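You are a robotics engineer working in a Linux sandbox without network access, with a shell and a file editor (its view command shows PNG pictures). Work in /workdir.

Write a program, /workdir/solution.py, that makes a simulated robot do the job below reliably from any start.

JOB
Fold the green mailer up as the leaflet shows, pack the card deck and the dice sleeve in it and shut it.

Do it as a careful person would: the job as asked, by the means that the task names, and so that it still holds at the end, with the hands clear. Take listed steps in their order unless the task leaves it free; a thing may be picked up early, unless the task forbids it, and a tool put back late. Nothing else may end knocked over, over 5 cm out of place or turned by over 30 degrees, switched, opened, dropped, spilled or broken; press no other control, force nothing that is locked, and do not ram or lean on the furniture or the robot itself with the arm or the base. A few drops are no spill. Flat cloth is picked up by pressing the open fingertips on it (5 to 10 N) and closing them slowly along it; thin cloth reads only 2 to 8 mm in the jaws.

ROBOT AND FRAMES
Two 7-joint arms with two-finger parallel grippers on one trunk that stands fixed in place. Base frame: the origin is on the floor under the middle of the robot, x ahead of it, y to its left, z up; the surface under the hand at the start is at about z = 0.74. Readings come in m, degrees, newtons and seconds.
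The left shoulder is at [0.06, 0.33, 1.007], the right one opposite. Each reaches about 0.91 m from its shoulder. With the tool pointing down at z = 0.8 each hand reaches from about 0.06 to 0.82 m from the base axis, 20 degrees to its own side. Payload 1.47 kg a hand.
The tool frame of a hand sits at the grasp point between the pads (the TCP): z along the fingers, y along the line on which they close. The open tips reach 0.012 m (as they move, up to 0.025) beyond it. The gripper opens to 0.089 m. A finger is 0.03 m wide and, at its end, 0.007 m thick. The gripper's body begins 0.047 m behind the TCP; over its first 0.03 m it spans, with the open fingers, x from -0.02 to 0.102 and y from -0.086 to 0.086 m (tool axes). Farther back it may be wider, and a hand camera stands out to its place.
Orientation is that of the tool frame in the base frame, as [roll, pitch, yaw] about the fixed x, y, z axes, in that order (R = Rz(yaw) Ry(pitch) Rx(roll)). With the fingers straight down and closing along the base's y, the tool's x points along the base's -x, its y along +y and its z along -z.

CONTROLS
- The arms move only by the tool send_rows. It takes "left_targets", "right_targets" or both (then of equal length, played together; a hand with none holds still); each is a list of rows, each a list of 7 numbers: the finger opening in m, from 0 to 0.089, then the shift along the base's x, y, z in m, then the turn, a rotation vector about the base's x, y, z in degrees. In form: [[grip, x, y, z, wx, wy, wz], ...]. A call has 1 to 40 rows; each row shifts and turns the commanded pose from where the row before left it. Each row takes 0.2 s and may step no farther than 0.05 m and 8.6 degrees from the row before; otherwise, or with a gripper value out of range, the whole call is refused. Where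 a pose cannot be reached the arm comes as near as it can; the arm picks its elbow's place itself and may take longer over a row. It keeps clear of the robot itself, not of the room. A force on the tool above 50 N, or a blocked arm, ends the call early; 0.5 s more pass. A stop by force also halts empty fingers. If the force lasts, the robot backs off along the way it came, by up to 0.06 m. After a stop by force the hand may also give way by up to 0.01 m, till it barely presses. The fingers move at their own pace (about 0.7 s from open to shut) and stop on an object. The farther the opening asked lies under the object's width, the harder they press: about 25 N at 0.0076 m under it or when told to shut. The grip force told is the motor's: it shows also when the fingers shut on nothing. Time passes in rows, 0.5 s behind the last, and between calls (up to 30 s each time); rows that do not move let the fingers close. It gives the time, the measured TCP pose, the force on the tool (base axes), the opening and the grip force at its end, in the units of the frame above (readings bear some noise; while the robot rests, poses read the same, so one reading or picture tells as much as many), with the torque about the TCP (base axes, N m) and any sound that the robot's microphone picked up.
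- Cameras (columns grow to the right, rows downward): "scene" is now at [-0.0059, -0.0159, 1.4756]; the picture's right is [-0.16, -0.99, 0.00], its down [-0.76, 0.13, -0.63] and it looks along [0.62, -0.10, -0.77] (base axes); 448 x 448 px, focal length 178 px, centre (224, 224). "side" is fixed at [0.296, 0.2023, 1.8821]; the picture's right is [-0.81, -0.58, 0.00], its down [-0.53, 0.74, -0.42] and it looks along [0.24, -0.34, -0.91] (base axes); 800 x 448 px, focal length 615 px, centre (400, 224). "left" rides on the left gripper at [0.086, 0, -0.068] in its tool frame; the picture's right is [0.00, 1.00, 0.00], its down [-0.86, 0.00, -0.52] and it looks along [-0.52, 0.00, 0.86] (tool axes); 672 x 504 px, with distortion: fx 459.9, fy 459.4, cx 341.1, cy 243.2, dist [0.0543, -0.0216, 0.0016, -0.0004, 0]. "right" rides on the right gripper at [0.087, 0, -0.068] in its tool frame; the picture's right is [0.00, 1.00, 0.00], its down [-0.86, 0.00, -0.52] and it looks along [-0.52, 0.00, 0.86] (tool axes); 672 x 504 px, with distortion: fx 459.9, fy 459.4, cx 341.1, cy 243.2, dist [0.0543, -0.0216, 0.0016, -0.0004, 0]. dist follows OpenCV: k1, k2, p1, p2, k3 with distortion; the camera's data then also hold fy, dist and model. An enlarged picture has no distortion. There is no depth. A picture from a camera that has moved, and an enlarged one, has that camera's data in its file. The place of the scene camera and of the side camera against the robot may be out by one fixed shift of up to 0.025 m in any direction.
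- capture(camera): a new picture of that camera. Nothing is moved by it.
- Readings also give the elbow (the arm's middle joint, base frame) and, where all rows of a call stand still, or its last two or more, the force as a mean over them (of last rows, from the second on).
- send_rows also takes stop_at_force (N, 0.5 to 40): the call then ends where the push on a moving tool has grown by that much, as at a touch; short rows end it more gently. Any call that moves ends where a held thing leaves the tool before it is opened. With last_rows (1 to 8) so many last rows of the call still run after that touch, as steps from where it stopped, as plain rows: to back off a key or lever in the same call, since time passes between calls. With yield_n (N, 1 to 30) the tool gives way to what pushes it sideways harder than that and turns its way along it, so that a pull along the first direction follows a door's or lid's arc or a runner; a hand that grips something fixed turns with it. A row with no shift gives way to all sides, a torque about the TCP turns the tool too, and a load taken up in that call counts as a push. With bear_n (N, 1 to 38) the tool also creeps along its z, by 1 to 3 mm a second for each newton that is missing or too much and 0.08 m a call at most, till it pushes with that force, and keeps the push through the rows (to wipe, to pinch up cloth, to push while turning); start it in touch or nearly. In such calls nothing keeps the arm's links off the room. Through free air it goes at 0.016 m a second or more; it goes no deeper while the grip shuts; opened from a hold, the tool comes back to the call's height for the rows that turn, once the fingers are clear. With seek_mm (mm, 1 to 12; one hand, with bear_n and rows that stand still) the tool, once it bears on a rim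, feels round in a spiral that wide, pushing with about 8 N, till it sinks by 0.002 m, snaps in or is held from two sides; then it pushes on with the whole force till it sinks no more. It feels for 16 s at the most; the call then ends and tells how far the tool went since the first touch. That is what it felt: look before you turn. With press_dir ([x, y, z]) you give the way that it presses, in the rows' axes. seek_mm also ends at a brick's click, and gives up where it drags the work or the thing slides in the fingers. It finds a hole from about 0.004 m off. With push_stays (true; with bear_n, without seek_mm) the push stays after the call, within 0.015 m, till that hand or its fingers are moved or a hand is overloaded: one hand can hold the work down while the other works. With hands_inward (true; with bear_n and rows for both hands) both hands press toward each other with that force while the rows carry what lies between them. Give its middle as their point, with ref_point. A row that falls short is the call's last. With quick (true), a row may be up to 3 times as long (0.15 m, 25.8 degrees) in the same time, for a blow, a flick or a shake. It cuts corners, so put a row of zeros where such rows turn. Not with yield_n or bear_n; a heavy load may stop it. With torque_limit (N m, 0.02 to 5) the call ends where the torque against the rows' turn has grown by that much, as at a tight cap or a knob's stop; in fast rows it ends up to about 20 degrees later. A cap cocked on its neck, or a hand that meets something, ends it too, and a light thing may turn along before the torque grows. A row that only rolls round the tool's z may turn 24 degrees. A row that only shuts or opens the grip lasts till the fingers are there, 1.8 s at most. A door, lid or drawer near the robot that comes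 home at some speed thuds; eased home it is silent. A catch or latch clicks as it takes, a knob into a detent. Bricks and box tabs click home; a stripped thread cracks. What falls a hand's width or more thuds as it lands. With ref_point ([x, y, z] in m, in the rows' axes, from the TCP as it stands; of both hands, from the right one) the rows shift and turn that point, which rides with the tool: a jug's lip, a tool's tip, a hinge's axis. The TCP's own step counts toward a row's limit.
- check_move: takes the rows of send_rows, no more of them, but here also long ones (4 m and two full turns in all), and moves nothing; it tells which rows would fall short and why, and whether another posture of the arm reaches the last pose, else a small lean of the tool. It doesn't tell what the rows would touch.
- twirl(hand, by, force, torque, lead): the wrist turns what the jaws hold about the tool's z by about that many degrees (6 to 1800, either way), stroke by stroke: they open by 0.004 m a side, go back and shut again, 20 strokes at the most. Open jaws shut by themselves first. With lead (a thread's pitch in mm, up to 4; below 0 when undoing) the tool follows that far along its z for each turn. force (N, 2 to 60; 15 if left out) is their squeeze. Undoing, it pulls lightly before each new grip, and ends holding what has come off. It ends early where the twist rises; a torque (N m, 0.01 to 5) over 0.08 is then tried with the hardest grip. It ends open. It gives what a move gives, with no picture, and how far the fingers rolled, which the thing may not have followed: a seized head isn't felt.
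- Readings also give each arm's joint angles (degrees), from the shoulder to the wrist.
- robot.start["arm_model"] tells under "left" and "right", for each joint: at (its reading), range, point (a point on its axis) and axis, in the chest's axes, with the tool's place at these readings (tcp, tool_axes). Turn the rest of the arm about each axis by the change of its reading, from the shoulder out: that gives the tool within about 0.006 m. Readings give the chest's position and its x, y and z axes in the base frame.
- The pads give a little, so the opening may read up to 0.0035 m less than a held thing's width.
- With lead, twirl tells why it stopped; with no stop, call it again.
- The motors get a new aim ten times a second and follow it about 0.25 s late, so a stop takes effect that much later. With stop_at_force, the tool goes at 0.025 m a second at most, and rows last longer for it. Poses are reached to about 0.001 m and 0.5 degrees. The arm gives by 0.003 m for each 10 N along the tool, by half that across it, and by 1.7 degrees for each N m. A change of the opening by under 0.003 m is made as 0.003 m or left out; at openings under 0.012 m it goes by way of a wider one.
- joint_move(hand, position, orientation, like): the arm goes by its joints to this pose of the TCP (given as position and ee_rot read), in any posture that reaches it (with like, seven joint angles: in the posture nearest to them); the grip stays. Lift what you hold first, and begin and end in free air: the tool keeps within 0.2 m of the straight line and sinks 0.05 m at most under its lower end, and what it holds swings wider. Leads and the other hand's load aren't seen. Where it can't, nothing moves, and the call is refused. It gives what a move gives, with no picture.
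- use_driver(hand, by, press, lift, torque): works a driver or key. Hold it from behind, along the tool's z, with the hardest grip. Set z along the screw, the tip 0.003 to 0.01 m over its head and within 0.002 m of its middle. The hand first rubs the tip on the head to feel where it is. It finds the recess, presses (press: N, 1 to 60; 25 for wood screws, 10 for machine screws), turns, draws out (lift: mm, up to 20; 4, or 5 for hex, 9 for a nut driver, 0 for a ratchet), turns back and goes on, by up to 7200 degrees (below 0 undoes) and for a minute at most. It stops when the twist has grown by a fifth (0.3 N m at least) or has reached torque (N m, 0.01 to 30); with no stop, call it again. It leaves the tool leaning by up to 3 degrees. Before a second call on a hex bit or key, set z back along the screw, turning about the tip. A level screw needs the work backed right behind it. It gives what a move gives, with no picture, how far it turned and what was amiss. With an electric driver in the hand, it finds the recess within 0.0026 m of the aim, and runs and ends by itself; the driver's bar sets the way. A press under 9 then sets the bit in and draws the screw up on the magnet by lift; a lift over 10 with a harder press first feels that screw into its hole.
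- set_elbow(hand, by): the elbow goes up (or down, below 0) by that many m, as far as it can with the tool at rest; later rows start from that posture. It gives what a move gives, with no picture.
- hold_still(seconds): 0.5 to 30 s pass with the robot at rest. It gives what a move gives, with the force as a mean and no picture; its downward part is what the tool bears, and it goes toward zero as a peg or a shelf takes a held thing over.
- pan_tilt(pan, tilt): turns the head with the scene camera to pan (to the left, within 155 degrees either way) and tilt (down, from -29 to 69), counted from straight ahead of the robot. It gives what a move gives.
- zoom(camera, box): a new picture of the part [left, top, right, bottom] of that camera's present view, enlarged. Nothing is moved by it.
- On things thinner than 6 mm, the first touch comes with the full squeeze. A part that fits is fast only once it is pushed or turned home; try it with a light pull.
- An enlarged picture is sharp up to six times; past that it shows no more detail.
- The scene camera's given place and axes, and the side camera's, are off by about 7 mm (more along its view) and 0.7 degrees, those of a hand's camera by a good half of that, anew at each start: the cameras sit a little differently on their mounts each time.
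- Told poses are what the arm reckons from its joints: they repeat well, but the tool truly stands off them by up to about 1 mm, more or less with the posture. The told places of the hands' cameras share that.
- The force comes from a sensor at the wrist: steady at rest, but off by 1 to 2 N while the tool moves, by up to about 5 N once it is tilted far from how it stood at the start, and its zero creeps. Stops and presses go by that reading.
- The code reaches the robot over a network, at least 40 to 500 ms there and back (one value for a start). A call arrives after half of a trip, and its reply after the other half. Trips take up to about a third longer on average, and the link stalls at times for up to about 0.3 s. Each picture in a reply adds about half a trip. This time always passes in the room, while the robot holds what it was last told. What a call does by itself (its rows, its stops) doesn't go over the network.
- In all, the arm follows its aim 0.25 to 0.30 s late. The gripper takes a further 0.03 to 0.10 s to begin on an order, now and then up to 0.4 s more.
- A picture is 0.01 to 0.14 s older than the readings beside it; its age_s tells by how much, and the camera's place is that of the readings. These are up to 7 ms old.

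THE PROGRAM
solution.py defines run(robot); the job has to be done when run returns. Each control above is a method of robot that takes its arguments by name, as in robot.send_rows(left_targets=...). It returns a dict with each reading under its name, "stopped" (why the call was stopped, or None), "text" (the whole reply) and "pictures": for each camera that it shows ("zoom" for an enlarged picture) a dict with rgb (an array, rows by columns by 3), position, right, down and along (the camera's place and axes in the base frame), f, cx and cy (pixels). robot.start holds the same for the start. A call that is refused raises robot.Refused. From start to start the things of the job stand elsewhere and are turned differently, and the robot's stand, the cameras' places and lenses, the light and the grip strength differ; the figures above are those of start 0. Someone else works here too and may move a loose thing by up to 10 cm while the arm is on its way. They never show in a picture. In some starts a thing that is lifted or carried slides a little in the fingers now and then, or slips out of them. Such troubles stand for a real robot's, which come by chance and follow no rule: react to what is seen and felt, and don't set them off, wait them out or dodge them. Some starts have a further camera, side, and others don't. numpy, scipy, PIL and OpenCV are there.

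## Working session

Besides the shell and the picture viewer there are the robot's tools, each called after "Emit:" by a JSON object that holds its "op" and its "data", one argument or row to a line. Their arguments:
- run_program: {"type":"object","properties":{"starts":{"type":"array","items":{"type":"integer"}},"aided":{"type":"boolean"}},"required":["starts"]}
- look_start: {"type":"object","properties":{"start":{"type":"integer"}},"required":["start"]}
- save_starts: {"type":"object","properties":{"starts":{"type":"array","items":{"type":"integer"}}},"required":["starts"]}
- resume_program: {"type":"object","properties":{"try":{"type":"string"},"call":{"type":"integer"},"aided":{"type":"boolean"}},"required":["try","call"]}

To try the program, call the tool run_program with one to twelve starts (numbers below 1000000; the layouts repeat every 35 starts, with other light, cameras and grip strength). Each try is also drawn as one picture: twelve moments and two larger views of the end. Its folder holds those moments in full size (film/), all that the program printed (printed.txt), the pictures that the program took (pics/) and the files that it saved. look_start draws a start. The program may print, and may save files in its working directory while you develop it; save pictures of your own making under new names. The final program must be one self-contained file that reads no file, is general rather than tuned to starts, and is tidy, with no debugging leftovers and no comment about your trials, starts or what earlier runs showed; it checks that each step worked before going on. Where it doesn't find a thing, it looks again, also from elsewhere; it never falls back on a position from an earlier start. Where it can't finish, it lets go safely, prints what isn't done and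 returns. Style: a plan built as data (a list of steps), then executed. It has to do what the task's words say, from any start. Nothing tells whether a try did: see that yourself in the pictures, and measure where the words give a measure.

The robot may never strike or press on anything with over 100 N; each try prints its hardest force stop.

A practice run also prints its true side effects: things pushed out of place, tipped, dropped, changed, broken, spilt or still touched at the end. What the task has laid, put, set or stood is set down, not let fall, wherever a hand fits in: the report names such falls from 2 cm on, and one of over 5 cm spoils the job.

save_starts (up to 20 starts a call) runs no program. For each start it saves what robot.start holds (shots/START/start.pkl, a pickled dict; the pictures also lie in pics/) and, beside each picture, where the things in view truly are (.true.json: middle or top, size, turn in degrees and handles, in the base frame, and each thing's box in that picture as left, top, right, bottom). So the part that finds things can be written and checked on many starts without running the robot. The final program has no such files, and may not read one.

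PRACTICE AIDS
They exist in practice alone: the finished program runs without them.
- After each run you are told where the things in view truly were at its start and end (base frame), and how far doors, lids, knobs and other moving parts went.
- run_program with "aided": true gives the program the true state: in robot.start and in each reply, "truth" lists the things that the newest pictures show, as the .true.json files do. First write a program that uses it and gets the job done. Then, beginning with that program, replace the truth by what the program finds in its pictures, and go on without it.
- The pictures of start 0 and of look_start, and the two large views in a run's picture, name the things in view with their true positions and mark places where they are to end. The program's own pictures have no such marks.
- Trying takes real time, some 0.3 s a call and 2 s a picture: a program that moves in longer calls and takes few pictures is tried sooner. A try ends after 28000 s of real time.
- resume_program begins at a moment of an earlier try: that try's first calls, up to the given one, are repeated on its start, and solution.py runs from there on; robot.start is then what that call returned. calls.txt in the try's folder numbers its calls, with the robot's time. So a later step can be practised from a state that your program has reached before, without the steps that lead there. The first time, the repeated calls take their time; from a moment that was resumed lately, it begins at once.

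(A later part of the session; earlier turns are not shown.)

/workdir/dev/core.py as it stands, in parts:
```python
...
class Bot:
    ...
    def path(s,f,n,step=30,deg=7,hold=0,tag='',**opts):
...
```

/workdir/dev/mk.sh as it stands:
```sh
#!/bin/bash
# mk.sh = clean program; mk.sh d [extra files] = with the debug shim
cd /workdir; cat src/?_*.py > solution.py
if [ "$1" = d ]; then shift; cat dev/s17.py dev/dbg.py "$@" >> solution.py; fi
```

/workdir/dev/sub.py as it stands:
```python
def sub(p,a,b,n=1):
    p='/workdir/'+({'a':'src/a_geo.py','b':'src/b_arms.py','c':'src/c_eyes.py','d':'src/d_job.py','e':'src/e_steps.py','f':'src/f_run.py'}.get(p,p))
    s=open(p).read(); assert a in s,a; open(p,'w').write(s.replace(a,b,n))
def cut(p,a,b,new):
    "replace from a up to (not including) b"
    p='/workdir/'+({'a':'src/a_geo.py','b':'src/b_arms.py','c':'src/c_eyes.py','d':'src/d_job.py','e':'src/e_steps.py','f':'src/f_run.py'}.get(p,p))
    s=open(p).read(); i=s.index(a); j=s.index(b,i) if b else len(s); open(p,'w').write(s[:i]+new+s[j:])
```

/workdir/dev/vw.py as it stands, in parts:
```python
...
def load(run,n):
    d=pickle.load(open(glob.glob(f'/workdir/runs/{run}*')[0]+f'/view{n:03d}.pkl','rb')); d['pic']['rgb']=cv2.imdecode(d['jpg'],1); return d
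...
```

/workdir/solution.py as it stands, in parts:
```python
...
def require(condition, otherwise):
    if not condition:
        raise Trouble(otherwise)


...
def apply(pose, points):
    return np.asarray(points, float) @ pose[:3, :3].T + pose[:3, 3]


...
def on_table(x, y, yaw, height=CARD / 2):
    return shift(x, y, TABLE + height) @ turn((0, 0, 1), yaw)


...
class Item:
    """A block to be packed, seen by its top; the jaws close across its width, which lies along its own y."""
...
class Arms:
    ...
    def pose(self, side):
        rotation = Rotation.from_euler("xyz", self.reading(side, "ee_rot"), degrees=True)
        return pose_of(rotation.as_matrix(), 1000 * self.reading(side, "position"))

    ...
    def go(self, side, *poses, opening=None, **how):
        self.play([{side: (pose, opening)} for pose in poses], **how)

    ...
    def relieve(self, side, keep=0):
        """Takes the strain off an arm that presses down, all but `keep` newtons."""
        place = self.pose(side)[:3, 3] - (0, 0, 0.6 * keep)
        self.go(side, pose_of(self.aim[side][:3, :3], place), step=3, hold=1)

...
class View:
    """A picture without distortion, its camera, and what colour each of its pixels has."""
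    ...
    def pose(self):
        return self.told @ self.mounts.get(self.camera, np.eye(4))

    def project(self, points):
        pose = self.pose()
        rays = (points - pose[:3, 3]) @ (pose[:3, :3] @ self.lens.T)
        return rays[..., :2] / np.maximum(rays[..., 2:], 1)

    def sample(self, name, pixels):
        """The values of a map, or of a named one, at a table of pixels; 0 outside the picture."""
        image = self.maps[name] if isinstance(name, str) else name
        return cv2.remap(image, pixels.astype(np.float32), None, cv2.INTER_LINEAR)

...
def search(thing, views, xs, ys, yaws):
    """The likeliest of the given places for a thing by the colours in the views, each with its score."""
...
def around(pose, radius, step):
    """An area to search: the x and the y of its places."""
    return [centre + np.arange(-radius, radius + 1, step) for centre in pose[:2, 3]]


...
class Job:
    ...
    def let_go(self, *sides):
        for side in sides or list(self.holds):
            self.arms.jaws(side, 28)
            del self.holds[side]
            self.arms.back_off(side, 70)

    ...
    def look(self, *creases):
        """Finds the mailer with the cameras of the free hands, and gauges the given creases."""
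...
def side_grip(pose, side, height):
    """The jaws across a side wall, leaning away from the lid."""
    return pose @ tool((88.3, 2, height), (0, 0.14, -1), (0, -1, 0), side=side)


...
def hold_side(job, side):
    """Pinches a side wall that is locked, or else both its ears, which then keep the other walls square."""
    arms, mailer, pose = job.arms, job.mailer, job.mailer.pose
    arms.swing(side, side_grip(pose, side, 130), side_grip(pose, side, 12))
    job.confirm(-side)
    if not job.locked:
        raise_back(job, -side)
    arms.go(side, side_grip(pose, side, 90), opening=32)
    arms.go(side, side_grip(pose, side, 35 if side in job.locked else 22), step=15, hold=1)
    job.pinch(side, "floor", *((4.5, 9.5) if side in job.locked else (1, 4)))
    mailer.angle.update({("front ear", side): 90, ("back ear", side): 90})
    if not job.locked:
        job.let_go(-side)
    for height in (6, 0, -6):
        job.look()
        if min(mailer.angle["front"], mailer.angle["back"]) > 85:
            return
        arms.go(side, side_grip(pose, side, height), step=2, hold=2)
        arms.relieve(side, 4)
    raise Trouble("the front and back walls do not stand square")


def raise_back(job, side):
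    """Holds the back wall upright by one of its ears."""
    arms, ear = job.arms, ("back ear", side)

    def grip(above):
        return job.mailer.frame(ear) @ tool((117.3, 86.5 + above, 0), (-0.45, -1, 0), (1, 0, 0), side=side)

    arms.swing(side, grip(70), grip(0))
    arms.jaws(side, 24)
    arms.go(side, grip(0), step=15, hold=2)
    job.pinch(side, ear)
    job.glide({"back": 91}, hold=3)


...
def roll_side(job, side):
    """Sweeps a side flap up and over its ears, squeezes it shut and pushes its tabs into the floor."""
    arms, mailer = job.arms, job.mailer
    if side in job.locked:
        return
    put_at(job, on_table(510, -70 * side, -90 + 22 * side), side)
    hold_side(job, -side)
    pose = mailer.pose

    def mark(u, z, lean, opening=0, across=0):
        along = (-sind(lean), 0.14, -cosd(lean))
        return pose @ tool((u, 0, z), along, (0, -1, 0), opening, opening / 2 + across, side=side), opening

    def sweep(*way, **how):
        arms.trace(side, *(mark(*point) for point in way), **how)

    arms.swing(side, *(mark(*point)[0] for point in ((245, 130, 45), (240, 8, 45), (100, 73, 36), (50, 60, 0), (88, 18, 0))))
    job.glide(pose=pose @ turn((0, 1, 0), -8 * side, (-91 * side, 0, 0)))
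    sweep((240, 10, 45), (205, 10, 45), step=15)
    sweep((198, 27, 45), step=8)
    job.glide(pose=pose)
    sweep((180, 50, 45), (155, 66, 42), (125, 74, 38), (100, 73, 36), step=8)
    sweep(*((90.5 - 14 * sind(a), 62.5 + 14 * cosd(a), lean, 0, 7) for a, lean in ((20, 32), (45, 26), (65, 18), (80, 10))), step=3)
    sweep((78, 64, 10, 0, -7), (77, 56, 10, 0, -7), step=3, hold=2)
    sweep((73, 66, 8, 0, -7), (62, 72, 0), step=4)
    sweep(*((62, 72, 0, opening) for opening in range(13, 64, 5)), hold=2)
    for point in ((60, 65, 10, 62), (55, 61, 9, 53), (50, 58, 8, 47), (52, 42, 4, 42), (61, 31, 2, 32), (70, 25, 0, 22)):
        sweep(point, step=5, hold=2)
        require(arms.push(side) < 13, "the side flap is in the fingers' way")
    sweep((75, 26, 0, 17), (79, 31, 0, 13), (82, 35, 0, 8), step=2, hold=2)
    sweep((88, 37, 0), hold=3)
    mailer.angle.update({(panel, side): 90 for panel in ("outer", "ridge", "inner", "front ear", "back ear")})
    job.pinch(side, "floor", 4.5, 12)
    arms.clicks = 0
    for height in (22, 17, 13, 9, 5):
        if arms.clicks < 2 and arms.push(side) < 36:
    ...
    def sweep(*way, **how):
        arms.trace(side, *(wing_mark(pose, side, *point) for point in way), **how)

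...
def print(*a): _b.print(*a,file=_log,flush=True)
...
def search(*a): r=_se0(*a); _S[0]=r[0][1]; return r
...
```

View /tmp/s.png

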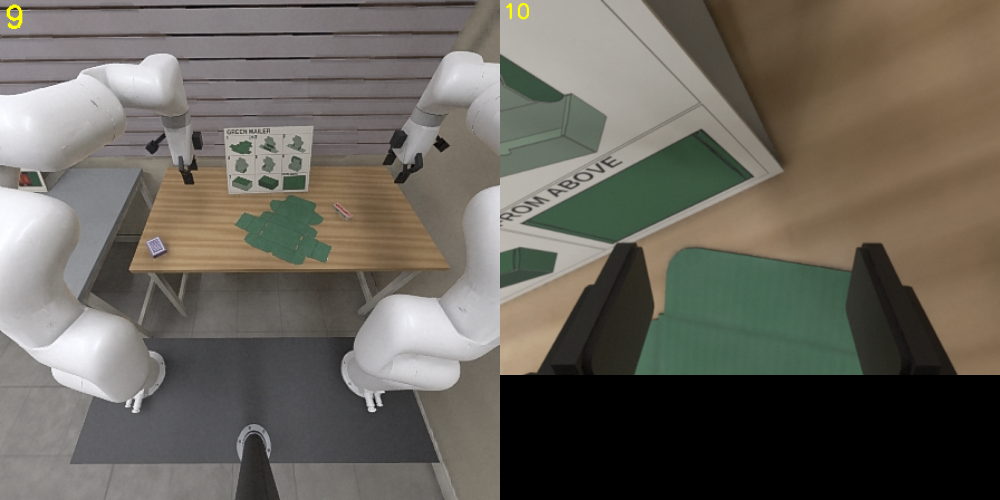

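```bash
cd /workdir
dev/py - <<'E'
from sub import *
cut('e','''    if not job.locked:
        job.let_go(-side)
    for height in (6, 0, -6):''','def raise_back','''    if not job.locked:
        job.let_go(-side)
        if mailer.angle["front"] < 84:
            arms.go(side, side_grip(pose, side, 2), step=2, hold=2)
            arms.relieve(side, 4)
    mailer.angle["front"] = 90


''')
sub('e','''    hold_side(job, -side)
''','''    hold_side(job, -side)
    job.look()
    require(mailer.angle["back"] > 83, "the back wall has fallen back")
''')
sub('e','''    for point in ((60, 65, 10, 62), (55, 61, 9, 53), (50, 58, 8, 47), (52, 42, 4, 42), (61, 31, 2, 32), (70, 25, 0, 22)):
''','''    sweep((60, 65, 10, 62), (55, 62, 8, 52), step=5, hold=2)
    for point in ((51, 60, 6, 44), (50, 55, 5, 44), (52, 42, 3, 40.5), (61, 31, 1, 31), (70, 25, 0, 22)):
''')
E
cat > /tmp/it.py <<'E'
import sys,glob,pickle,json,numpy as np,cv2; sys.path[:0]=['/workdir','/workdir/dev']
import solution as S
from solution import *
rows=[]
for f in sorted(glob.glob('/workdir/runs/04[348]*/view*.pkl')):
    d=pickle.load(open(f,'rb'))
    if d['cam']!='scene' and 'hover' not in d['where']: continue
    d['pic']['rgb']=cv2.imdecode(d['jpg'],1); V=View(d['cam'],d['pic'],d['mounts'])
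    for it in (Item("card deck","purple","purple",91,59,19),Item("dice sleeve","red","pale",104,26,22)):
        t=[t for t in d['truth'] or [] if t['name']==it.name]
        if not t or abs(t[0]['centre'][1])<.05: continue
        c=np.array(t[0]['centre'])*1000
        if d['cam']!='scene' and np.linalg.norm(V.pose()[:2,3]-c[:2])>130: continue
        p,s=search(it,[V],*around(on_table(c[0],c[1],0),45,5),np.arange(0,180,6))[0]
        px=V.project(apply(p,np.array([[(x*it.length,y*it.width,it.height) for x in np.linspace(-.35,.35,15)] for y in np.linspace(-.3,.3,5)])))
        rgb=cv2.GaussianBlur(d['pic']['rgb'].astype(np.float32),(0,0),.7); L=np.log(rgb+4)
        rows.append((d['cam']=='scene',it.name[:4],s,V.sample('red' if it.name[0]=='d' else 'purple',px).mean(),np.median(V.sample((L[...,0]-L[...,1]).copy(),px)),np.median(V.sample((L[...,1]-L[...,2]).copy(),px))))
for sc in (True,False):
    for n in('card','dice'):
        R=np.array([r[2:] for r in rows if r[0]==sc and r[1]==n]); print('scene' if sc else 'hand',n,len(R),'score/share/warm/yellow pct0,10,50,100:',[np.percentile(R[:,k],[0,10,50,100]).round(2).tolist() for k in range(4)])
E
dev/mk.sh; python3 /tmp/it.py
```

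```text
scene card 81 score/share/warm/yellow pct0,10,50,100: [[1.42, 1.49, 1.77, 2.16], [0.0, 0.08, 0.6, 1.0], [0.03, 0.04, 0.09, 0.16], [-0.19, -0.13, -0.11, -0.04]]
scene dice 82 score/share/warm/yellow pct0,10,50,100: [[0.97, 1.52, 1.82, 2.11], [0.0, 0.0, 0.51, 0.79], [0.21, 0.39, 0.55, 0.7], [0.08, 0.11, 0.15, 0.22]]
hand card 56 score/share/warm/yellow pct0,10,50,100: [[1.74, 2.02, 2.28, 2.38], [0.19, 0.42, 0.56, 0.68], [0.04, 0.06, 0.1, 0.14], [-0.21, -0.19, -0.13, 0.01]]
hand dice 53 score/share/warm/yellow pct0,10,50,100: [[0.98, 1.77, 2.22, 2.36], [0.0, 0.15, 0.73, 0.93], [0.13, 0.27, 1.0, 1.25], [-0.01, 0.0, 0.04, 0.23]]
```

```bash
cd /workdir; wc -l src/*.py; cat src/a_geo.py src/c_eyes.py
```

```text
  197 src/a_geo.py
  177 src/b_arms.py
  228 src/c_eyes.py
  146 src/d_job.py
  544 src/e_steps.py
   60 src/f_run.py
 1352 total
"""Fold the green mailer, pack the card deck and the dice sleeve in it and shut it.

Lengths are in mm and angles in degrees; poses are 4x4 matrices in the base frame.
The mailer's own frame lies in the middle of its floor: u to the right, v towards the lid, z up.
A side (LEFT or RIGHT) names a hand as well as that half of the mailer.
"""
import math
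import re

import cv2
import numpy as np
from scipy.optimize import least_squares
from scipy.spatial.transform import Rotation

LEFT, RIGHT = -1, 1
SIDES = (LEFT, RIGHT)
NAME = {LEFT: "left", RIGHT: "right"}
TABLE = 740.0
CARD = 1.5
CREASING = 45   # seconds for which a wall is held bent over, so that it springs back to upright
DOWN, OUTWARD, INWARD, FORWARD = (0, 0, -1), (1, 0, 0), (-1, 0, 0), (0, -1, 0)


class Trouble(Exception):
    """A step did not go as planned."""


def require(condition, otherwise):
    if not condition:
        raise Trouble(otherwise)


# ---------------------------------------------------------------- geometry

def sind(a):
    return math.sin(math.radians(a))


def cosd(a):
    return math.cos(math.radians(a))


def lerp(a, b, t):
    return a + (b - a) * t


def wrap(angle, period=360, lowest=None):
    lowest = -period / 2 if lowest is None else lowest
    return (angle - lowest) % period + lowest


def unit(v):
    v = np.asarray(v, float)
    return v / np.linalg.norm(v, axis=-1, keepdims=True)


def pose_of(rotation, place):
    pose = np.eye(4)
    pose[:3, :3], pose[:3, 3] = rotation, place
    return pose


def shift(*by):
    return pose_of(np.eye(3), by)


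def turn(axis, angle, through=(0, 0, 0)):
    rotation = cv2.Rodrigues(unit(axis) * math.radians(angle))[0]
    return pose_of(rotation, through - rotation @ through)


def apply(pose, points):
    return np.asarray(points, float) @ pose[:3, :3].T + pose[:3, 3]


def difference(a, b):
    """The shift and the rotation vector that lead from pose a to pose b."""
    return b[:3, 3] - a[:3, 3], Rotation.from_matrix(b[:3, :3] @ a[:3, :3].T).as_rotvec(degrees=True)


def apart(a, b):
    """Distance and angle between two poses."""
    return tuple(np.linalg.norm(part) for part in difference(a, b))


def between(a, b, t):
    offset, twist = difference(a, b)
    return pose_of(Rotation.from_rotvec(twist * t, degrees=True).as_matrix() @ a[:3, :3], a[:3, 3] + offset * t)


def on_table(x, y, yaw, height=CARD / 2):
    return shift(x, y, TABLE + height) @ turn((0, 0, 1), yaw)


def yaw_of(pose):
    return math.degrees(math.atan2(pose[1, 0], pose[0, 0]))


def finger_reach(opening):
    """How far the finger tips stand beyond the TCP; they swing on links."""
    return math.sqrt(55 ** 2 - (opening / 2 - 9) ** 2) - 30.6


def tool(at, along, camera, opening=0, across=0, back=0, side=RIGHT):
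    """The tool pose with the finger tips at `at`, pointing `along`, the hand camera towards `camera`.

    `across` and `back` pick another point of the jaws to lie there. The arguments are meant
    for the right side; with side=LEFT the pose is mirrored in the plane of the first axis.
    """
    flip = np.array([side, 1, 1])
    z = unit(flip * along)
    x = unit(flip * camera - z * (flip * camera @ z))
    axes = np.column_stack([x, np.cross(z, x), z])
    return pose_of(axes, flip * at - axes @ (0, side * across, finger_reach(opening) - back))


# ---------------------------------------------------------------- the things

def blank_panels():
    """name -> (parent, point on the crease, direction away from it, outline in the flat blank)."""
    def whole(half):
        return half + [(-u, v) for u, v in half[::-1]]

    panels = {
        "floor": (None, None, None, whole([(91, -53.8), (91, 53.8)])),
        "front": ("floor", (0, -53.8), (0, -1), whole([(88.7, -53.8), (88.7, -115.5), (11, -115.5), (6, -106.5)])),
        "back": ("floor", (0, 53.8), (0, 1), whole([(88.7, 53.8), (88.7, 115.6)])),
        "lid": ("back", (0, 115.6), (0, 1), whole([(82.7, 115.6), (82.7, 220.3)])),
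        "tuck": ("lid", (0, 220.3), (0, 1), whole([(78.5, 220.3), (78.5, 257), (75.5, 267), (67.5, 275), (57, 278)])),
    }
    ear = [(88.7, 56), (135, 56), (138.3, 60), (138.3, 98.5), (113, 112.7), (88.7, 114.2)]
    for s in SIDES:
        for name, parent, outline in (
            ("front ear", "front", [(u, -v) for u, v in ear]),
            ("back ear", "back", ear),
            ("outer", "floor", [(91, -54.4), (153.6, -54.4), (153.6, 54.4), (91, 54.4)]),
            ("ridge", ("outer", s), [(153.6, -51.3), (158.1, -51.3), (158.1, 51.3), (153.6, 51.3)]),
            ("inner", ("ridge", s), [(158.1, -51.1), (218.6, -48.4), (218.6, 48.4), (158.1, 51.1)]),
            ("wing", "lid", [(82.7, 118.5), (94, 120.6), (108, 128.5), (122, 142), (136.6, 163), (136.6, 197), (82.7, 216.5)]),
        ):
            panels[name, s] = (parent, (s * outline[0][0], 0), (s, 0), [(s * u, v) for u, v in outline])
    return panels


PANELS = blank_panels()


def rim_points(corners, spacing):
    """Points along a flat outline, the same a step further along it, and a step outside it."""
    ends = np.roll(corners, -1, 0)
    sense = np.sign(np.cross(corners, ends)[:, 2].sum())
    points = []
    for a, b in zip(corners, ends):
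        count, ahead = int(np.linalg.norm(b - a) / spacing), unit(b - a)
        for k in range(count):
            here = lerp(a, b, (k + 0.5) / count)
            points.append((here, here + ahead, here + sense * np.cross(ahead, (0, 0, 1))))
    return np.array(points).reshape(-1, 3, 3).transpose(1, 0, 2)


class Mailer:
    """Where the mailer is and how far each of its creases is folded."""
    name, thickness = "mailer", CARD
    faces = {name: np.array([(u, v, 0.0) for u, v in panel[3]]) for name, panel in PANELS.items()}
    rims = {name: rim_points(corners, 6) for name, corners in faces.items()}
    edge = (("green",), ("wood",), ("greenness",))
    within, shares, surround = {"green": 1, "wood": -1}, (0.8,), ()

    def __init__(self, pose=None, angles=()):
        self.pose = pose
        self.angle = {**dict.fromkeys(PANELS, 0.0), **dict(angles)}

    def frame(self, panel):
        """The pose that takes a panel's points from the flat blank to where they are."""
        parent, crease, away, _ = PANELS[panel]
        if parent is None:
            return self.pose
        return self.frame(parent) @ turn((away[1], -away[0], 0), self.angle[panel], (*crease, 0))


class Item:
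    """A block to be packed, seen by its top; the jaws close across its width, which lies along its own y."""
    thickness, shares = 0, (0, 0.3, 0.55, 0.8)

    def __init__(self, name, colour, border, length, width, height):
        self.name, self.length, self.width, self.height = name, length, width, height
        self.pose, self.angle, self.seen, self.way_back = on_table(0, 0, 0, 0), {}, False, []
        top = np.array([(1, 1, 1), (-1, 1, 1), (-1, -1, 1), (1, -1, 1)]) * (length / 2, width / 2, height)
        self.faces, self.rims = {"top": top}, {"top": rim_points(top, 4)}
        self.edge = ((border,), ("wood", "green", "purple", "pale"), ("blueness",))
        self.within = {"wood": -0.5, "green": -0.5, "purple": -1.5, "red": -1.5, "pale": 0.7, colour: 1.5}
        here, _, outside = rim_points(top, 20)
        self.surround = lerp(here, outside, 12)

    def frame(self, _):
        return self.pose


# ---------------------------------------------------------------- the eyes

class View:
    """A picture without distortion, its camera, and what colour each of its pixels has."""

    def __init__(self, camera, picture, mounts):
        self.camera, self.mounts = camera, mounts
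        self.told = pose_of(np.column_stack([picture[axis] for axis in ("right", "down", "along")]),
                            1000 * np.array(picture["position"]))
        self.lens = np.array([(picture["f"], 0, picture["cx"] - 0.5),
                              (0, picture.get("fy", picture["f"]), picture["cy"] - 0.5), (0, 0, 1)])
        rgb = picture["rgb"].astype(np.float32)
        if picture.get("dist") is not None:
            rgb = cv2.undistort(rgb, self.lens, np.array(picture["dist"], float))
        rgb = cv2.GaussianBlur(rgb, (0, 0), 0.7)
        r, g, b = np.log(rgb + 4).transpose(2, 0, 1)
        warm, yellow = r - g, g - b
        masks = {"green": (warm < -0.12) & (yellow > 0.08),
                 "wood": (warm > 0.1) & (warm < 0.6) & (yellow > 0.26),
                 "purple": (yellow < -0.1) & (abs(warm) < 0.3),
                 "red": (warm > 0.55) & (yellow < 0.26)}
        masks["pale"] = ~np.any(list(masks.values()), 0) & (g > np.median(g) - 0.2)
        self.maps = {name: mask.astype(np.float32) for name, mask in masks.items()}
        self.maps.update(greenness=rgb[..., 1] - rgb[..., 0], blueness=rgb[..., 2].copy(), shade=g.copy(), warmth=warm)

    def pose(self):
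        return self.told @ self.mounts.get(self.camera, np.eye(4))

    def project(self, points):
        pose = self.pose()
        rays = (points - pose[:3, 3]) @ (pose[:3, :3] @ self.lens.T)
        return rays[..., :2] / np.maximum(rays[..., 2:], 1)

    def sample(self, name, pixels):
        """The values of a map, or of a named one, at a table of pixels; 0 outside the picture."""
        image = self.maps[name] if isinstance(name, str) else name
        return cv2.remap(image, pixels.astype(np.float32), None, cv2.INTER_LINEAR)

    def profiles(self, name, pixels, normals, reach):
        """A map's values across edges, a row for each, in steps of half a pixel."""
        return self.sample(name, pixels[:, None] + normals[:, None] * np.arange(-reach, reach + 0.1, 0.5)[:, None])


def rims(thing, view, faces=None):
    """Points on the edges of a thing's faces: their pixels and outward directions in the view."""
    pixels, normals = [], []
    for face in faces or thing.faces:
        frame = thing.frame(face)
        lift = np.sign((view.pose()[:3, 3] - frame[:3, 3]) @ frame[:3, 2]) * thing.thickness / 2
        here, ahead, outside = view.project(apply(frame, thing.rims[face] + (0, 0, lift)))
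        across = unit((ahead - here) @ [(0, 1), (-1, 0)] + 1e-9)
        pixels.append(here)
        normals.append(across * np.sign(np.sum(across * (outside - here), 1, keepdims=True)))
    return np.vstack(pixels), np.vstack(normals)


def match_outline(thing, view, reach):
    """Looks for a thing's outline up to `reach` pixels from where it should be.

    Gives the rim points that were found, their normals, their places along these, and
    how many points could have been found.
    """
    pixels, normals = rims(thing, view)
    cover = np.zeros_like(view.maps["wood"])
    for face, corners in thing.faces.items():
        cv2.fillPoly(cover, [np.int32(view.project(apply(thing.frame(face), corners)).round())], 1.0)
    inward = view.profiles(np.ones_like(cover), pixels, normals, 4).min(1) > 0.9
    free = inward & (view.profiles(cover, pixels, normals, 4)[:, -3:].max(1) < 0.1)
    inside, outside, signal = (sum(view.profiles(name, pixels, normals, reach + 3) for name in names) for names in thing.edge)
    fall = signal[:, 5:-7] - signal[:, 7:-5]
    fall = fall * (inside[:, :-12] > 0.5) * (outside[:, 12:] > 0.5)
    nearest = fall * np.exp(-np.linspace(-1, 1, fall.shape[1]) ** 2 / 2)
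    peak, rows = nearest.argmax(1), np.arange(len(fall))
    found = free & (fall[rows, peak] > 3) & (peak > 0) & (peak < fall.shape[1] - 1)
    near = np.clip(peak[:, None] + np.arange(-3, 4), 0, fall.shape[1] - 1)
    weight = np.maximum(fall[rows[:, None], near] - fall[rows, peak, None] / 2, 1e-6)
    offset = (weight * near).sum(1) / weight.sum(1) / 2 - reach
    clear = free & (np.maximum(inside, outside)[:, [0, -1]].min(1) > 0.5)
    return found, normals[found], (np.sum(pixels * normals, 1) + offset)[found], np.sum(clear | found)


def agreement(thing, view):
    """The share of a thing's outline that shows where it should."""
    found, _, _, clear = match_outline(thing, view, 4)
    return (found.sum() + 1) / (clear + 1)


def fit(thing, views, creases=(), learn=False):
    """Lays a thing's model on its outline in the views, by moving it over the table and bending
    the given creases, and tells how well it then fits. Mounts that are not known yet give way too."""
    pose, angles, mounts = thing.pose, dict(thing.angle), views[0].mounts
    cameras = sorted({view.camera for view in views} - set(mounts))
    spread = np.array([30, 30, 15] + [4] * len(creases) + [4, 4, 4, 0.4, 0.4, 0.4] * len(cameras))

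    def misfit(scaled):
        values = scaled * spread
        thing.pose = pose @ shift(*values[:2], 0) @ turn((0, 0, 1), values[2])
        thing.angle.update({crease: angles[crease] + bend for crease, bend in zip(creases, values[3:])})
        for camera, mount in zip(cameras, values[3 + len(creases):].reshape(-1, 6)):
            mounts[camera] = pose_of(Rotation.from_rotvec(mount[3:], degrees=True).as_matrix(), mount[:3])
        return np.concatenate([np.sum(rims(thing, view)[0][found] * normals, 1) - places
                               for view, (found, normals, places, _) in zip(views, matches)] + [scaled])

    scaled = np.zeros(len(spread))
    for reach in (20, 12, 7, 4, 4):
        matches = [match_outline(thing, view, reach) for view in views]
        scaled = least_squares(misfit, scaled, loss="cauchy", f_scale=reach / 5, max_nfev=6).x
        misses = misfit(scaled)[:-len(scaled)]
    for camera in () if learn else cameras:
        del mounts[camera]
    return np.sum(abs(misses) < 2.5) / max(sum(match[3] for match in matches), 25)


def search(thing, views, xs, ys, yaws):
    """The likeliest of the given places for a thing by the colours in the views, each with its score."""
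    height = thing.pose[2, 3] - TABLE
    flat = np.linalg.inv(thing.pose)
    inner = np.vstack([apply(flat @ thing.frame(face), lerp(corners.mean(0), corners, share))
                       for face, corners in thing.faces.items() for share in thing.shares])
    places = np.array([(x, y, 0) for x in xs for y in ys])[:, None]
    scores = np.zeros((len(yaws), len(places)))
    for view in views:
        for points, colours in ((inner, thing.within), (thing.surround, {"wood": 1, "green": 1})):
            suits = cv2.blur(sum(weight * view.maps[name] for name, weight in colours.items()), (3, 3))
            for row, yaw in zip(scores, yaws if len(points) else ()):
                row += view.sample(suits, view.project(places + apply(on_table(0, 0, yaw, height), points))).mean(1)
    best = scores.max(1)
    peaks = np.flatnonzero((best >= np.roll(best, 1)) & (best >= np.roll(best, -1)))
    return [(on_table(*places[scores[k].argmax(), 0, :2], yaws[k], height), best[k] / len(views))
            for k in sorted(peaks, key=lambda k: -best[k])[:6]]


def gauge(mailer, views, crease):
    """Sets a crease to the angle at which the edges of its panels show best in the views."""
    panels = [panel for panel in PANELS if crease in (panel, PANELS[panel][0])]

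    def contrast(angle):
        mailer.angle[crease] = angle
        total = 0
        for view in views:
            pixels, normals = rims(mailer, view, panels)
            steps = [np.ptp(view.profiles(name, pixels, normals, 1.5), axis=1) for name in ("shade", "warmth")]
            total += np.minimum(sum(steps), 0.6).mean() - view.profiles("wood", pixels, normals, 4)[:, 0].mean()
        return total

    most = {"front": 94, "back": 94, "lid": 60, ("outer", LEFT): 90, ("outer", RIGHT): 90}.get(crease, 126)
    mailer.angle[crease] = max(range(-12, most + 1, 2), key=contrast)


def gauge_lid(mailer, views):
    """Sets a lid that is nearly shut to the angle at which two views show its print in the same place."""
    grid = np.array([[(u, v, -CARD / 2) for u in range(-75, 76, 2)] for v in range(122, 214, 2)])

    def likeness(angle):
        points = apply(Mailer(mailer.pose, {**mailer.angle, "lid": angle}).frame("lid"), grid)
        return np.corrcoef([view.sample("shade", view.project(points)).ravel() for view in views])[0, 1]

    angle = max(range(50, 98), key=likeness)
    if likeness(angle) > 0.7:
        mailer.angle["lid"] = angle
    else:
        gauge(mailer, views, "lid")


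def locate_mailer(mailer, views, area, creases=()):
    """Finds the mailer where it is thought to be, or else within the area; gauges the given creases."""
    pose, angles = mailer.pose, mailer.angle

    def fits_from(guess):
        mailer.pose, mailer.angle = guess, dict(angles)
        if creases:
            fit(mailer, views)
        for crease in creases:
            if crease == "lid" and len(views) > 1:
                gauge_lid(mailer, views)
            else:
                gauge(mailer, views, crease)
        loose = [crease for crease in ("front", "back") if mailer.angle[crease] > 20]
        if "back" in loose and mailer.angle["lid"] < 50:
            loose.append("lid")
        if fit(mailer, views, loose) > 0.72:
            return True
        mailer.pose, mailer.angle = pose, angles
        return False

    yaws = yaw_of(pose) + (np.arange(-80, 81, 5) if angles["back"] > 20 else np.arange(-180, 180, 6))
    return fits_from(pose) or any(fits_from(guess) for guess, _ in search(mailer, views, *area, yaws))


def locate_item(item, views, area, close=True):
    """Finds an item within the area by its colours and, from close by, exactly by its outline."""
    pose, score = search(item, views, *area, np.arange(0, 180, 6))[0]
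    if score < (1.4 if close else 1):
        return False
    item.pose = pose
    if close:
        fit(item, views)
    return True


def around(pose, radius, step):
    """An area to search: the x and the y of its places."""
    return [centre + np.arange(-radius, radius + 1, step) for centre in pose[:2, 3]]


def table_edge(views):
    """How far ahead the table's front edge lies; None if it does not show."""
    xs = np.arange(180, 520.0)
    grid = np.array([[(x, y, TABLE) for x in xs] for y in range(-500, 500, 5)])
    votes = np.zeros(len(xs))
    for view in views:
        pixels = view.project(grid)
        wood = view.sample("wood", pixels)
        floor = view.sample(1 - view.maps["wood"] - view.maps["green"], pixels)
        beyond, before = (cv2.blur(part, (24, 1), anchor=(anchor, 0)) for part, anchor in ((wood, 0), (floor, 23)))
        votes += np.sum((beyond * before) ** 4, 0)
    return xs[votes.argmax()] if votes.max() > 8 else None


class Eyes:
    """Takes views, corrected by what is known of how the cameras sit on their mounts."""

    def __init__(self, robot):
        self.robot, self.mounts = robot, {}

    def view(self, camera):
        return View(camera, self.robot.capture(camera=camera)["pictures"][camera], self.mounts)
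```

```bash
cd /workdir; cat src/b_arms.py src/d_job.py
```

```text
# ---------------------------------------------------------------- the arms

class Kinematics:
    """One arm's joints, to pick postures from which a motion can be followed."""

    def __init__(self, start, side):
        model = start["arm_model"][NAME[side]]
        chest = pose_of(np.array(start["chest axes"]).T, 1000 * np.array(start["chest position"]))
        self.at, self.limits = np.radians(model["at"]), np.radians(model["range"])
        self.points = apply(chest, 1000 * np.array(model["point"]))
        self.axes = unit(np.array(model["axis"]) @ chest[:3, :3].T)
        tool_axes = Rotation.from_matrix(np.array(model["tool_axes"]).T).as_matrix()
        self.tool = chest @ pose_of(tool_axes, 1000 * np.array(model["tcp"]))
        self.twists = np.zeros((7, 4, 4))
        self.twists[:, :3, :3] = np.cross(np.eye(3), self.axes[:, None])
        self.twists[:, :3, 3] = np.cross(self.points, self.axes)

    def forward(self, q):
        """For each row of joint angles: the tool pose, the joints' points and their axes."""
        d = (q - self.at)[..., None, None]
        links = np.eye(4) + np.sin(d) * self.twists + (1 - np.cos(d)) * (self.twists @ self.twists)
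        for k in range(1, 7):
            links[:, k] = links[:, k - 1] @ links[:, k]
        rotations = links[..., :3, :3]
        points = (rotations @ self.points[..., None])[..., 0] + links[..., :3, 3]
        return links[:, 6] @ self.tool, points, (rotations @ self.axes[..., None])[..., 0]

    def solve(self, goal, q, rounds, free=(1,) * 7):
        """Least-change steps towards a pose; gives the joints and the degrees they have to spare."""
        for _ in range(rounds):
            poses, points, axes = self.forward(q)
            twist = Rotation.from_matrix(goal[:3, :3] @ poses[:, :3, :3].transpose(0, 2, 1)).as_rotvec()
            miss = np.hstack([goal[:3, 3] - poses[:, :3, 3], 300 * twist])
            jac = np.dstack([np.cross(axes, poses[:, None, :3, 3] - points), 300 * axes]) * np.array(free)[:, None]
            step = (jac @ np.linalg.solve(jac.transpose(0, 2, 1) @ jac + 100 * np.eye(6), miss[..., None]))[..., 0]
            q = q + step * np.minimum(1, 0.4 / (np.abs(step).max(1, keepdims=True) + 1e-9))
        if rounds > 10:
            q = wrap(q, 2 * np.pi)
        forearm = lerp(points[:, 3, None], points[:, 4, None], np.linspace(0, 1, 4)[:, None])
        spare = np.minimum.reduce([
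            np.degrees(np.minimum(q - self.limits[:, 0], self.limits[:, 1] - q)).min(1),
            np.degrees(q[:, 3]) - 25,
            np.degrees(q[:, 5]) + 5,
            (np.hypot(forearm[..., 0], forearm[..., 1]).min(1) - 110) / 2,
            (forearm[..., 2].min(1) - TABLE - 80) / 2])
        return q, spare - 10 * np.maximum(np.linalg.norm(miss, axis=1) - 2, 0)

    def posture(self, poses):
        """The joints at the first pose from which the others follow best, and the degrees to spare."""
        wrist = apply(poses[0], (0, 0, -250)) - self.points[0]
        bearing = math.atan2(wrist[1], wrist[0]) * np.sign(self.axes[0, 2])
        q = np.array([(bearing - 0.8 * swing, pitch * (0.1 + 0.2 * abs(swing)), swing, 1.8, 0, 1.2, 0)
                      for pitch in (1, -2) for swing in np.radians(np.arange(-75, 76, 15))])
        q, _ = self.solve(poses[0], q, 25, free=(1, 1, 0, 1, 1, 1, 1))
        first, spare = self.solve(poses[0], q, 20)
        q = first
        for a, b in zip(poses, poses[1:]):
            distance, angle = apart(a, b)
            count = 1 + int(distance / 50 + angle / 10)
            for k in range(1, count + 1):
                q, now = self.solve(between(a, b, k / count), q, 4)
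                spare = np.minimum(spare, now)
        best = np.argmax(np.minimum(spare, 30) - 3 * abs(first[:, 2]))
        return np.degrees(first[best]), spare[best]


class Arms:
    """Moves the hands to absolute poses and keeps their latest readings."""
    HIGH = 1070

    def __init__(self, robot):
        self.robot, self.reply, self.clicks = robot, robot.start, 0
        self.kinematics = {s: Kinematics(robot.start, s) for s in SIDES}
        self.aim = {s: self.pose(s) for s in SIDES}
        self.grip = {s: min(89, self.opening(s)) for s in SIDES}

    def reading(self, side, name):
        return np.array(self.reply[f"{NAME[side]}_{name}"])

    def pose(self, side):
        rotation = Rotation.from_euler("xyz", self.reading(side, "ee_rot"), degrees=True)
        return pose_of(rotation.as_matrix(), 1000 * self.reading(side, "position"))

    def opening(self, side):
        return 1000 * float(self.reading(side, "opening"))

    def push(self, side):
        """The upward force on the tool."""
        return self.reading(side, "force")[2]

    def divided(self, frames, step):
        """The frames with as many between them as keep each step short."""
        last, parts = dict(self.aim), []
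        for frame in frames:
            gaps = np.array([apart(last[s], pose) for s, (pose, _) in frame.items()])
            count = max(1, math.ceil(np.max(gaps / (step, 7)) - 1e-6))
            parts += [{s: (between(last[s], pose, k / count), opening) for s, (pose, opening) in frame.items()}
                      for k in range(1, count + 1)]
            last.update({s: pose for s, (pose, _) in frame.items()})
        return parts

    def play(self, frames, step=30, hold=0, touch=None):
        """Runs through frames, each {side: (pose, opening or None)}; with touch, ends at that force."""
        frames = frames + frames[-1:] * hold
        options = {"stop_at_force": touch} if touch else {}
        while frames:
            frames = self.divided(frames, step)
            rows, done = {s: [] for s in frames[0]}, 40
            for frame in frames[:done]:
                for s, (pose, opening) in frame.items():
                    offset, twist = difference(self.aim[s], pose)
                    self.aim[s], self.grip[s] = pose, self.grip[s] if opening is None else opening
                    rows[s].append(np.r_[self.grip[s] / 1000, offset / 1000, twist].round(7).tolist())
            self.reply = self.robot.send_rows(**{f"{NAME[s]}_targets": rows[s] for s in rows}, **options)
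            self.clicks += self.reply["text"].count("click")
            stopped = self.reply["stopped"]
            if stopped or any("reach" in key for key in self.reply):
                missed = max(apart(self.aim[s], self.pose(s))[0] for s in rows)
                self.aim.update({s: self.pose(s) for s in rows})
                # Lifting off a panel also counts as losing a held thing; a true loss shows in the jaws' width.
                emptied = re.search(r"row (\d+).*left the tool", stopped or "")
                if emptied:
                    done = min(int(emptied[1]), len(frames) - 1)
                elif stopped and touch:
                    return
                else:
                    require(not stopped and missed < 15, stopped or "a pose is out of reach")
            frames = frames[done:]

    def go(self, side, *poses, opening=None, **how):
        self.play([{side: (pose, opening)} for pose in poses], **how)

    def trace(self, side, *marks, **how):
        """Goes through marks, each a pose with its opening."""
        self.play([{side: mark} for mark in marks], **how)

    def jaws(self, side, opening):
        """Sets the jaws and tells how wide they then are."""
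        self.go(side, self.aim[side], opening=opening, hold=2)
        return self.opening(side)

    def wait(self, seconds):
        for _ in range(seconds // 15):
            self.reply = self.robot.hold_still(seconds=15)

    def back_off(self, side, distance):
        self.go(side, self.aim[side] @ shift(0, 0, -distance))

    def relieve(self, side, keep=0):
        """Takes the strain off an arm that presses down, all but `keep` newtons."""
        place = self.pose(side)[:3, 3] - (0, 0, 0.6 * keep)
        self.go(side, pose_of(self.aim[side][:3, :3], place), step=3, hold=1)

    def aloft(self, side, pose):
        """The pose lifted clear of everything on the table, and drawn in if that is too far out."""
        pose = shift(0, 0, max(0, self.HIGH - pose[2, 3])) @ pose
        out = (apply(pose, (0, 0, -200)) - self.kinematics[side].points[0]) * (1, 1, 0)
        return shift(*-unit(out) * max(0, np.linalg.norm(out) - 590)) @ pose

    def rise(self, side):
        if self.aim[side][2, 3] < self.HIGH - 20:
            self.go(side, self.aloft(side, self.aim[side]), step=45)

    def swing(self, side, goal, *then):
        """Goes to goal by way of the free air, where it takes up a posture fit for the poses after it."""
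        self.rise(side)
        above = self.aloft(side, goal)
        joints, _ = self.kinematics[side].posture([above, goal, *then])
        self.reply = self.robot.joint_move(
            hand=NAME[side], position=(above[:3, 3] / 1000).tolist(), like=joints.tolist(),
            orientation=Rotation.from_matrix(above[:3, :3]).as_euler("xyz", degrees=True).tolist())
        self.aim[side] = self.pose(side) if self.reply["stopped"] else above
        require(not self.reply["stopped"], self.reply["stopped"])
        if goal[2, 3] < above[2, 3]:
            self.go(side, goal, step=45)


# ---------------------------------------------------------------- the job

HOME = on_table(510, 0, -90)


class Job:
    """The robot, what it knows of the things, and what its hands hold."""

    def __init__(self, robot):
        self.arms, self.eyes = Arms(robot), Eyes(robot)
        self.mailer = Mailer(HOME)
        self.deck = Item("card deck", "purple", "purple", 91, 59, 19)
        self.dice = Item("dice sleeve", "red", "pale", 104, 26, 22)
        self.edge = None
        self.holds, self.locked = {}, set()
        self.sight, self.sighted = [], None

    def pinch(self, side, what, least=1.0, most=4.0, opening=0):
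        """Shuts the jaws gently and tells by their width whether they hold what they should."""
        for stage in (most + 12, most + 4):
            if stage < self.arms.grip[side] - 3:
                self.arms.jaws(side, stage)
        width = self.arms.jaws(side, opening)
        require(least < width < most, f"the {NAME[side]} hand shut to {width:.1f} mm and missed its hold")
        self.holds[side] = what

    def let_go(self, *sides):
        for side in sides or list(self.holds):
            self.arms.jaws(side, 28)
            del self.holds[side]
            self.arms.back_off(side, 70)

    def glide(self, angles=None, pose=None, **how):
        """Folds and moves the mailer by the hands that hold it, each riding on its panel."""
        mailer, arms, angles = self.mailer, self.arms, angles or {}
        seats = {s: np.linalg.inv(mailer.frame(panel)) @ arms.aim[s] for s, panel in self.holds.items()}
        start, before = mailer.pose, dict(mailer.angle)
        distance, twist = apart(start, start if pose is None else pose)
        count = math.ceil(max(1, distance / 12, twist / 3, *(abs(a - before[p]) / 6 for p, a in angles.items())))
        frames = []
        for t in np.arange(1, count + 1) / count:
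            mailer.pose = start if pose is None else between(start, pose, t)
            mailer.angle.update({panel: lerp(before[panel], angle, t) for panel, angle in angles.items()})
            frames.append({s: (mailer.frame(panel) @ seats[s], None) for s, panel in self.holds.items()})
        arms.play(frames, **how)
        require(all(arms.opening(s) > 1 for s in self.holds), "the card slipped out of the fingers")

    def lookout(self, side, away=160):
        """The pose from which a hand's camera sees the whole mailer from its side."""
        x, y = self.mailer.pose[:2, 3]
        return self.arms.aloft(side, tool((x, y - side * away, TABLE), DOWN, (0, -side, 0)))

    def stand_by(self, side):
        goal = self.lookout(side, 330)
        if apart(self.arms.aim[side], goal)[1] < 1:
            self.arms.go(side, goal, step=45)
        else:
            self.arms.swing(side, goal)

    def free_hands(self):
        return sorted((s for s in SIDES if s not in self.holds), key=lambda s: self.arms.aim[s][2, 3])

    def view_from(self, side, pose):
        if max(apart(self.arms.aim[side], pose)) > 25:
            self.arms.swing(side, pose)
        if self.arms.grip[side] < 80:
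            self.arms.jaws(side, 89)
        return self.eyes.view(NAME[side])

    def vantages(self):
        """Views of the table from one place after another, each with the area that it is searched in."""
        ahead = np.arange(self.edge, self.edge + 460, 8)
        for side in self.free_hands():
            self.stand_by(side)
        yield [self.eyes.view("scene")], (ahead, np.arange(-600, 601, 7))
        for side in self.free_hands():
            for y, outward in ((330, 1), (200, -1)):
                pose = tool((self.edge + 200, -side * y, TABLE), DOWN, (0, -side * outward, 0))
                yield [self.view_from(side, self.arms.aloft(side, pose))], (ahead, np.arange(-600, 601, 7))
            self.stand_by(side)

    def look(self, *creases):
        """Finds the mailer with the cameras of the free hands, and gauges the given creases."""
        mailer, vantages = self.mailer, self.vantages()
        if self.sighted is self.arms.reply and not creases:
            return self.sight
        for _ in range(4):
            expected = mailer.pose
            self.sight = [self.view_from(side, self.lookout(side)) for side in self.free_hands()]
            if locate_mailer(mailer, self.sight, around(expected, 130, 10), creases):
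                if apart(expected, mailer.pose)[0] < 50:
                    self.sighted = self.arms.reply
                    return self.sight
            elif not any(locate_mailer(mailer, views, area, creases) for views, area in vantages):
                break
        raise Trouble("the mailer is not to be found")

    def confirm(self, side):
        """Makes sure with a hand's camera that the mailer is still where it was seen."""
        require(agreement(self.mailer, self.eyes.view(NAME[side])) > 0.7, "the mailer has moved")

    def stand_clear(self):
        """Puts down or lets go what the hands hold, and takes them up and away."""
        arms = self.arms
        for side in sorted(SIDES, key=lambda s: s in self.holds):
            held = self.holds.pop(side, None)
            if isinstance(held, Item) and arms.opening(side) > held.width - 8:
                arms.go(side, shift(0, 0, 20) @ arms.aim[side], *held.way_back)
                arms.go(side, shift(0, 0, -42) @ arms.aim[side], step=5, touch=7)
            if arms.aim[side][2, 3] < arms.HIGH - 20:
                arms.relieve(side)
                if held or arms.opening(side) > arms.grip[side] + 1:
                    arms.jaws(side, min(89, arms.opening(side) + 20))
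                arms.back_off(side, 70)
        for side in self.free_hands():
            self.stand_by(side)
        self.sighted = None


def survey(job):
    """Finds the table's edge and the blank: roughly with the head's camera, then with the hands'."""
    job.eyes.robot.pan_tilt(pan=0, tilt=55)
    for side in sorted(SIDES, key=lambda s: -s * job.arms.aim[s][1, 3]):
        job.stand_by(side)
    scene = [job.eyes.view("scene")]
    job.edge = table_edge(scene) or table_edge([job.eyes.view(NAME[side]) for side in SIDES])
    require(job.edge, "the table's edge is not to be found")
    locate_mailer(job.mailer, scene, (job.edge + np.arange(50, 400, 15), np.arange(-400, 401, 15)))
    job.edge = table_edge(job.look()) or job.edge


def calibrate(job):
    """Learns how the hand cameras sit on their mounts, from views all round the flat blank."""
    job.look()
    views, (x, y) = [], job.mailer.pose[:2, 3]
    for side in SIDES:
        job.stand_by(-side)
        for ahead, aside, azimuth in ((150, 60, 25), (20, 170, 90), (-60, 40, -140)):
            pose = tool((x + ahead, y - side * aside, TABLE), DOWN, facing(side, azimuth))
            views.append(job.view_from(side, job.arms.aloft(side, pose)))
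    fit(job.mailer, views, learn=True)
    if min(agreement(job.mailer, view) for view in views) < 0.7:
        job.eyes.mounts.clear()
        raise Trouble("the views of the blank do not agree")
    job.edge = table_edge(views) or job.edge
```

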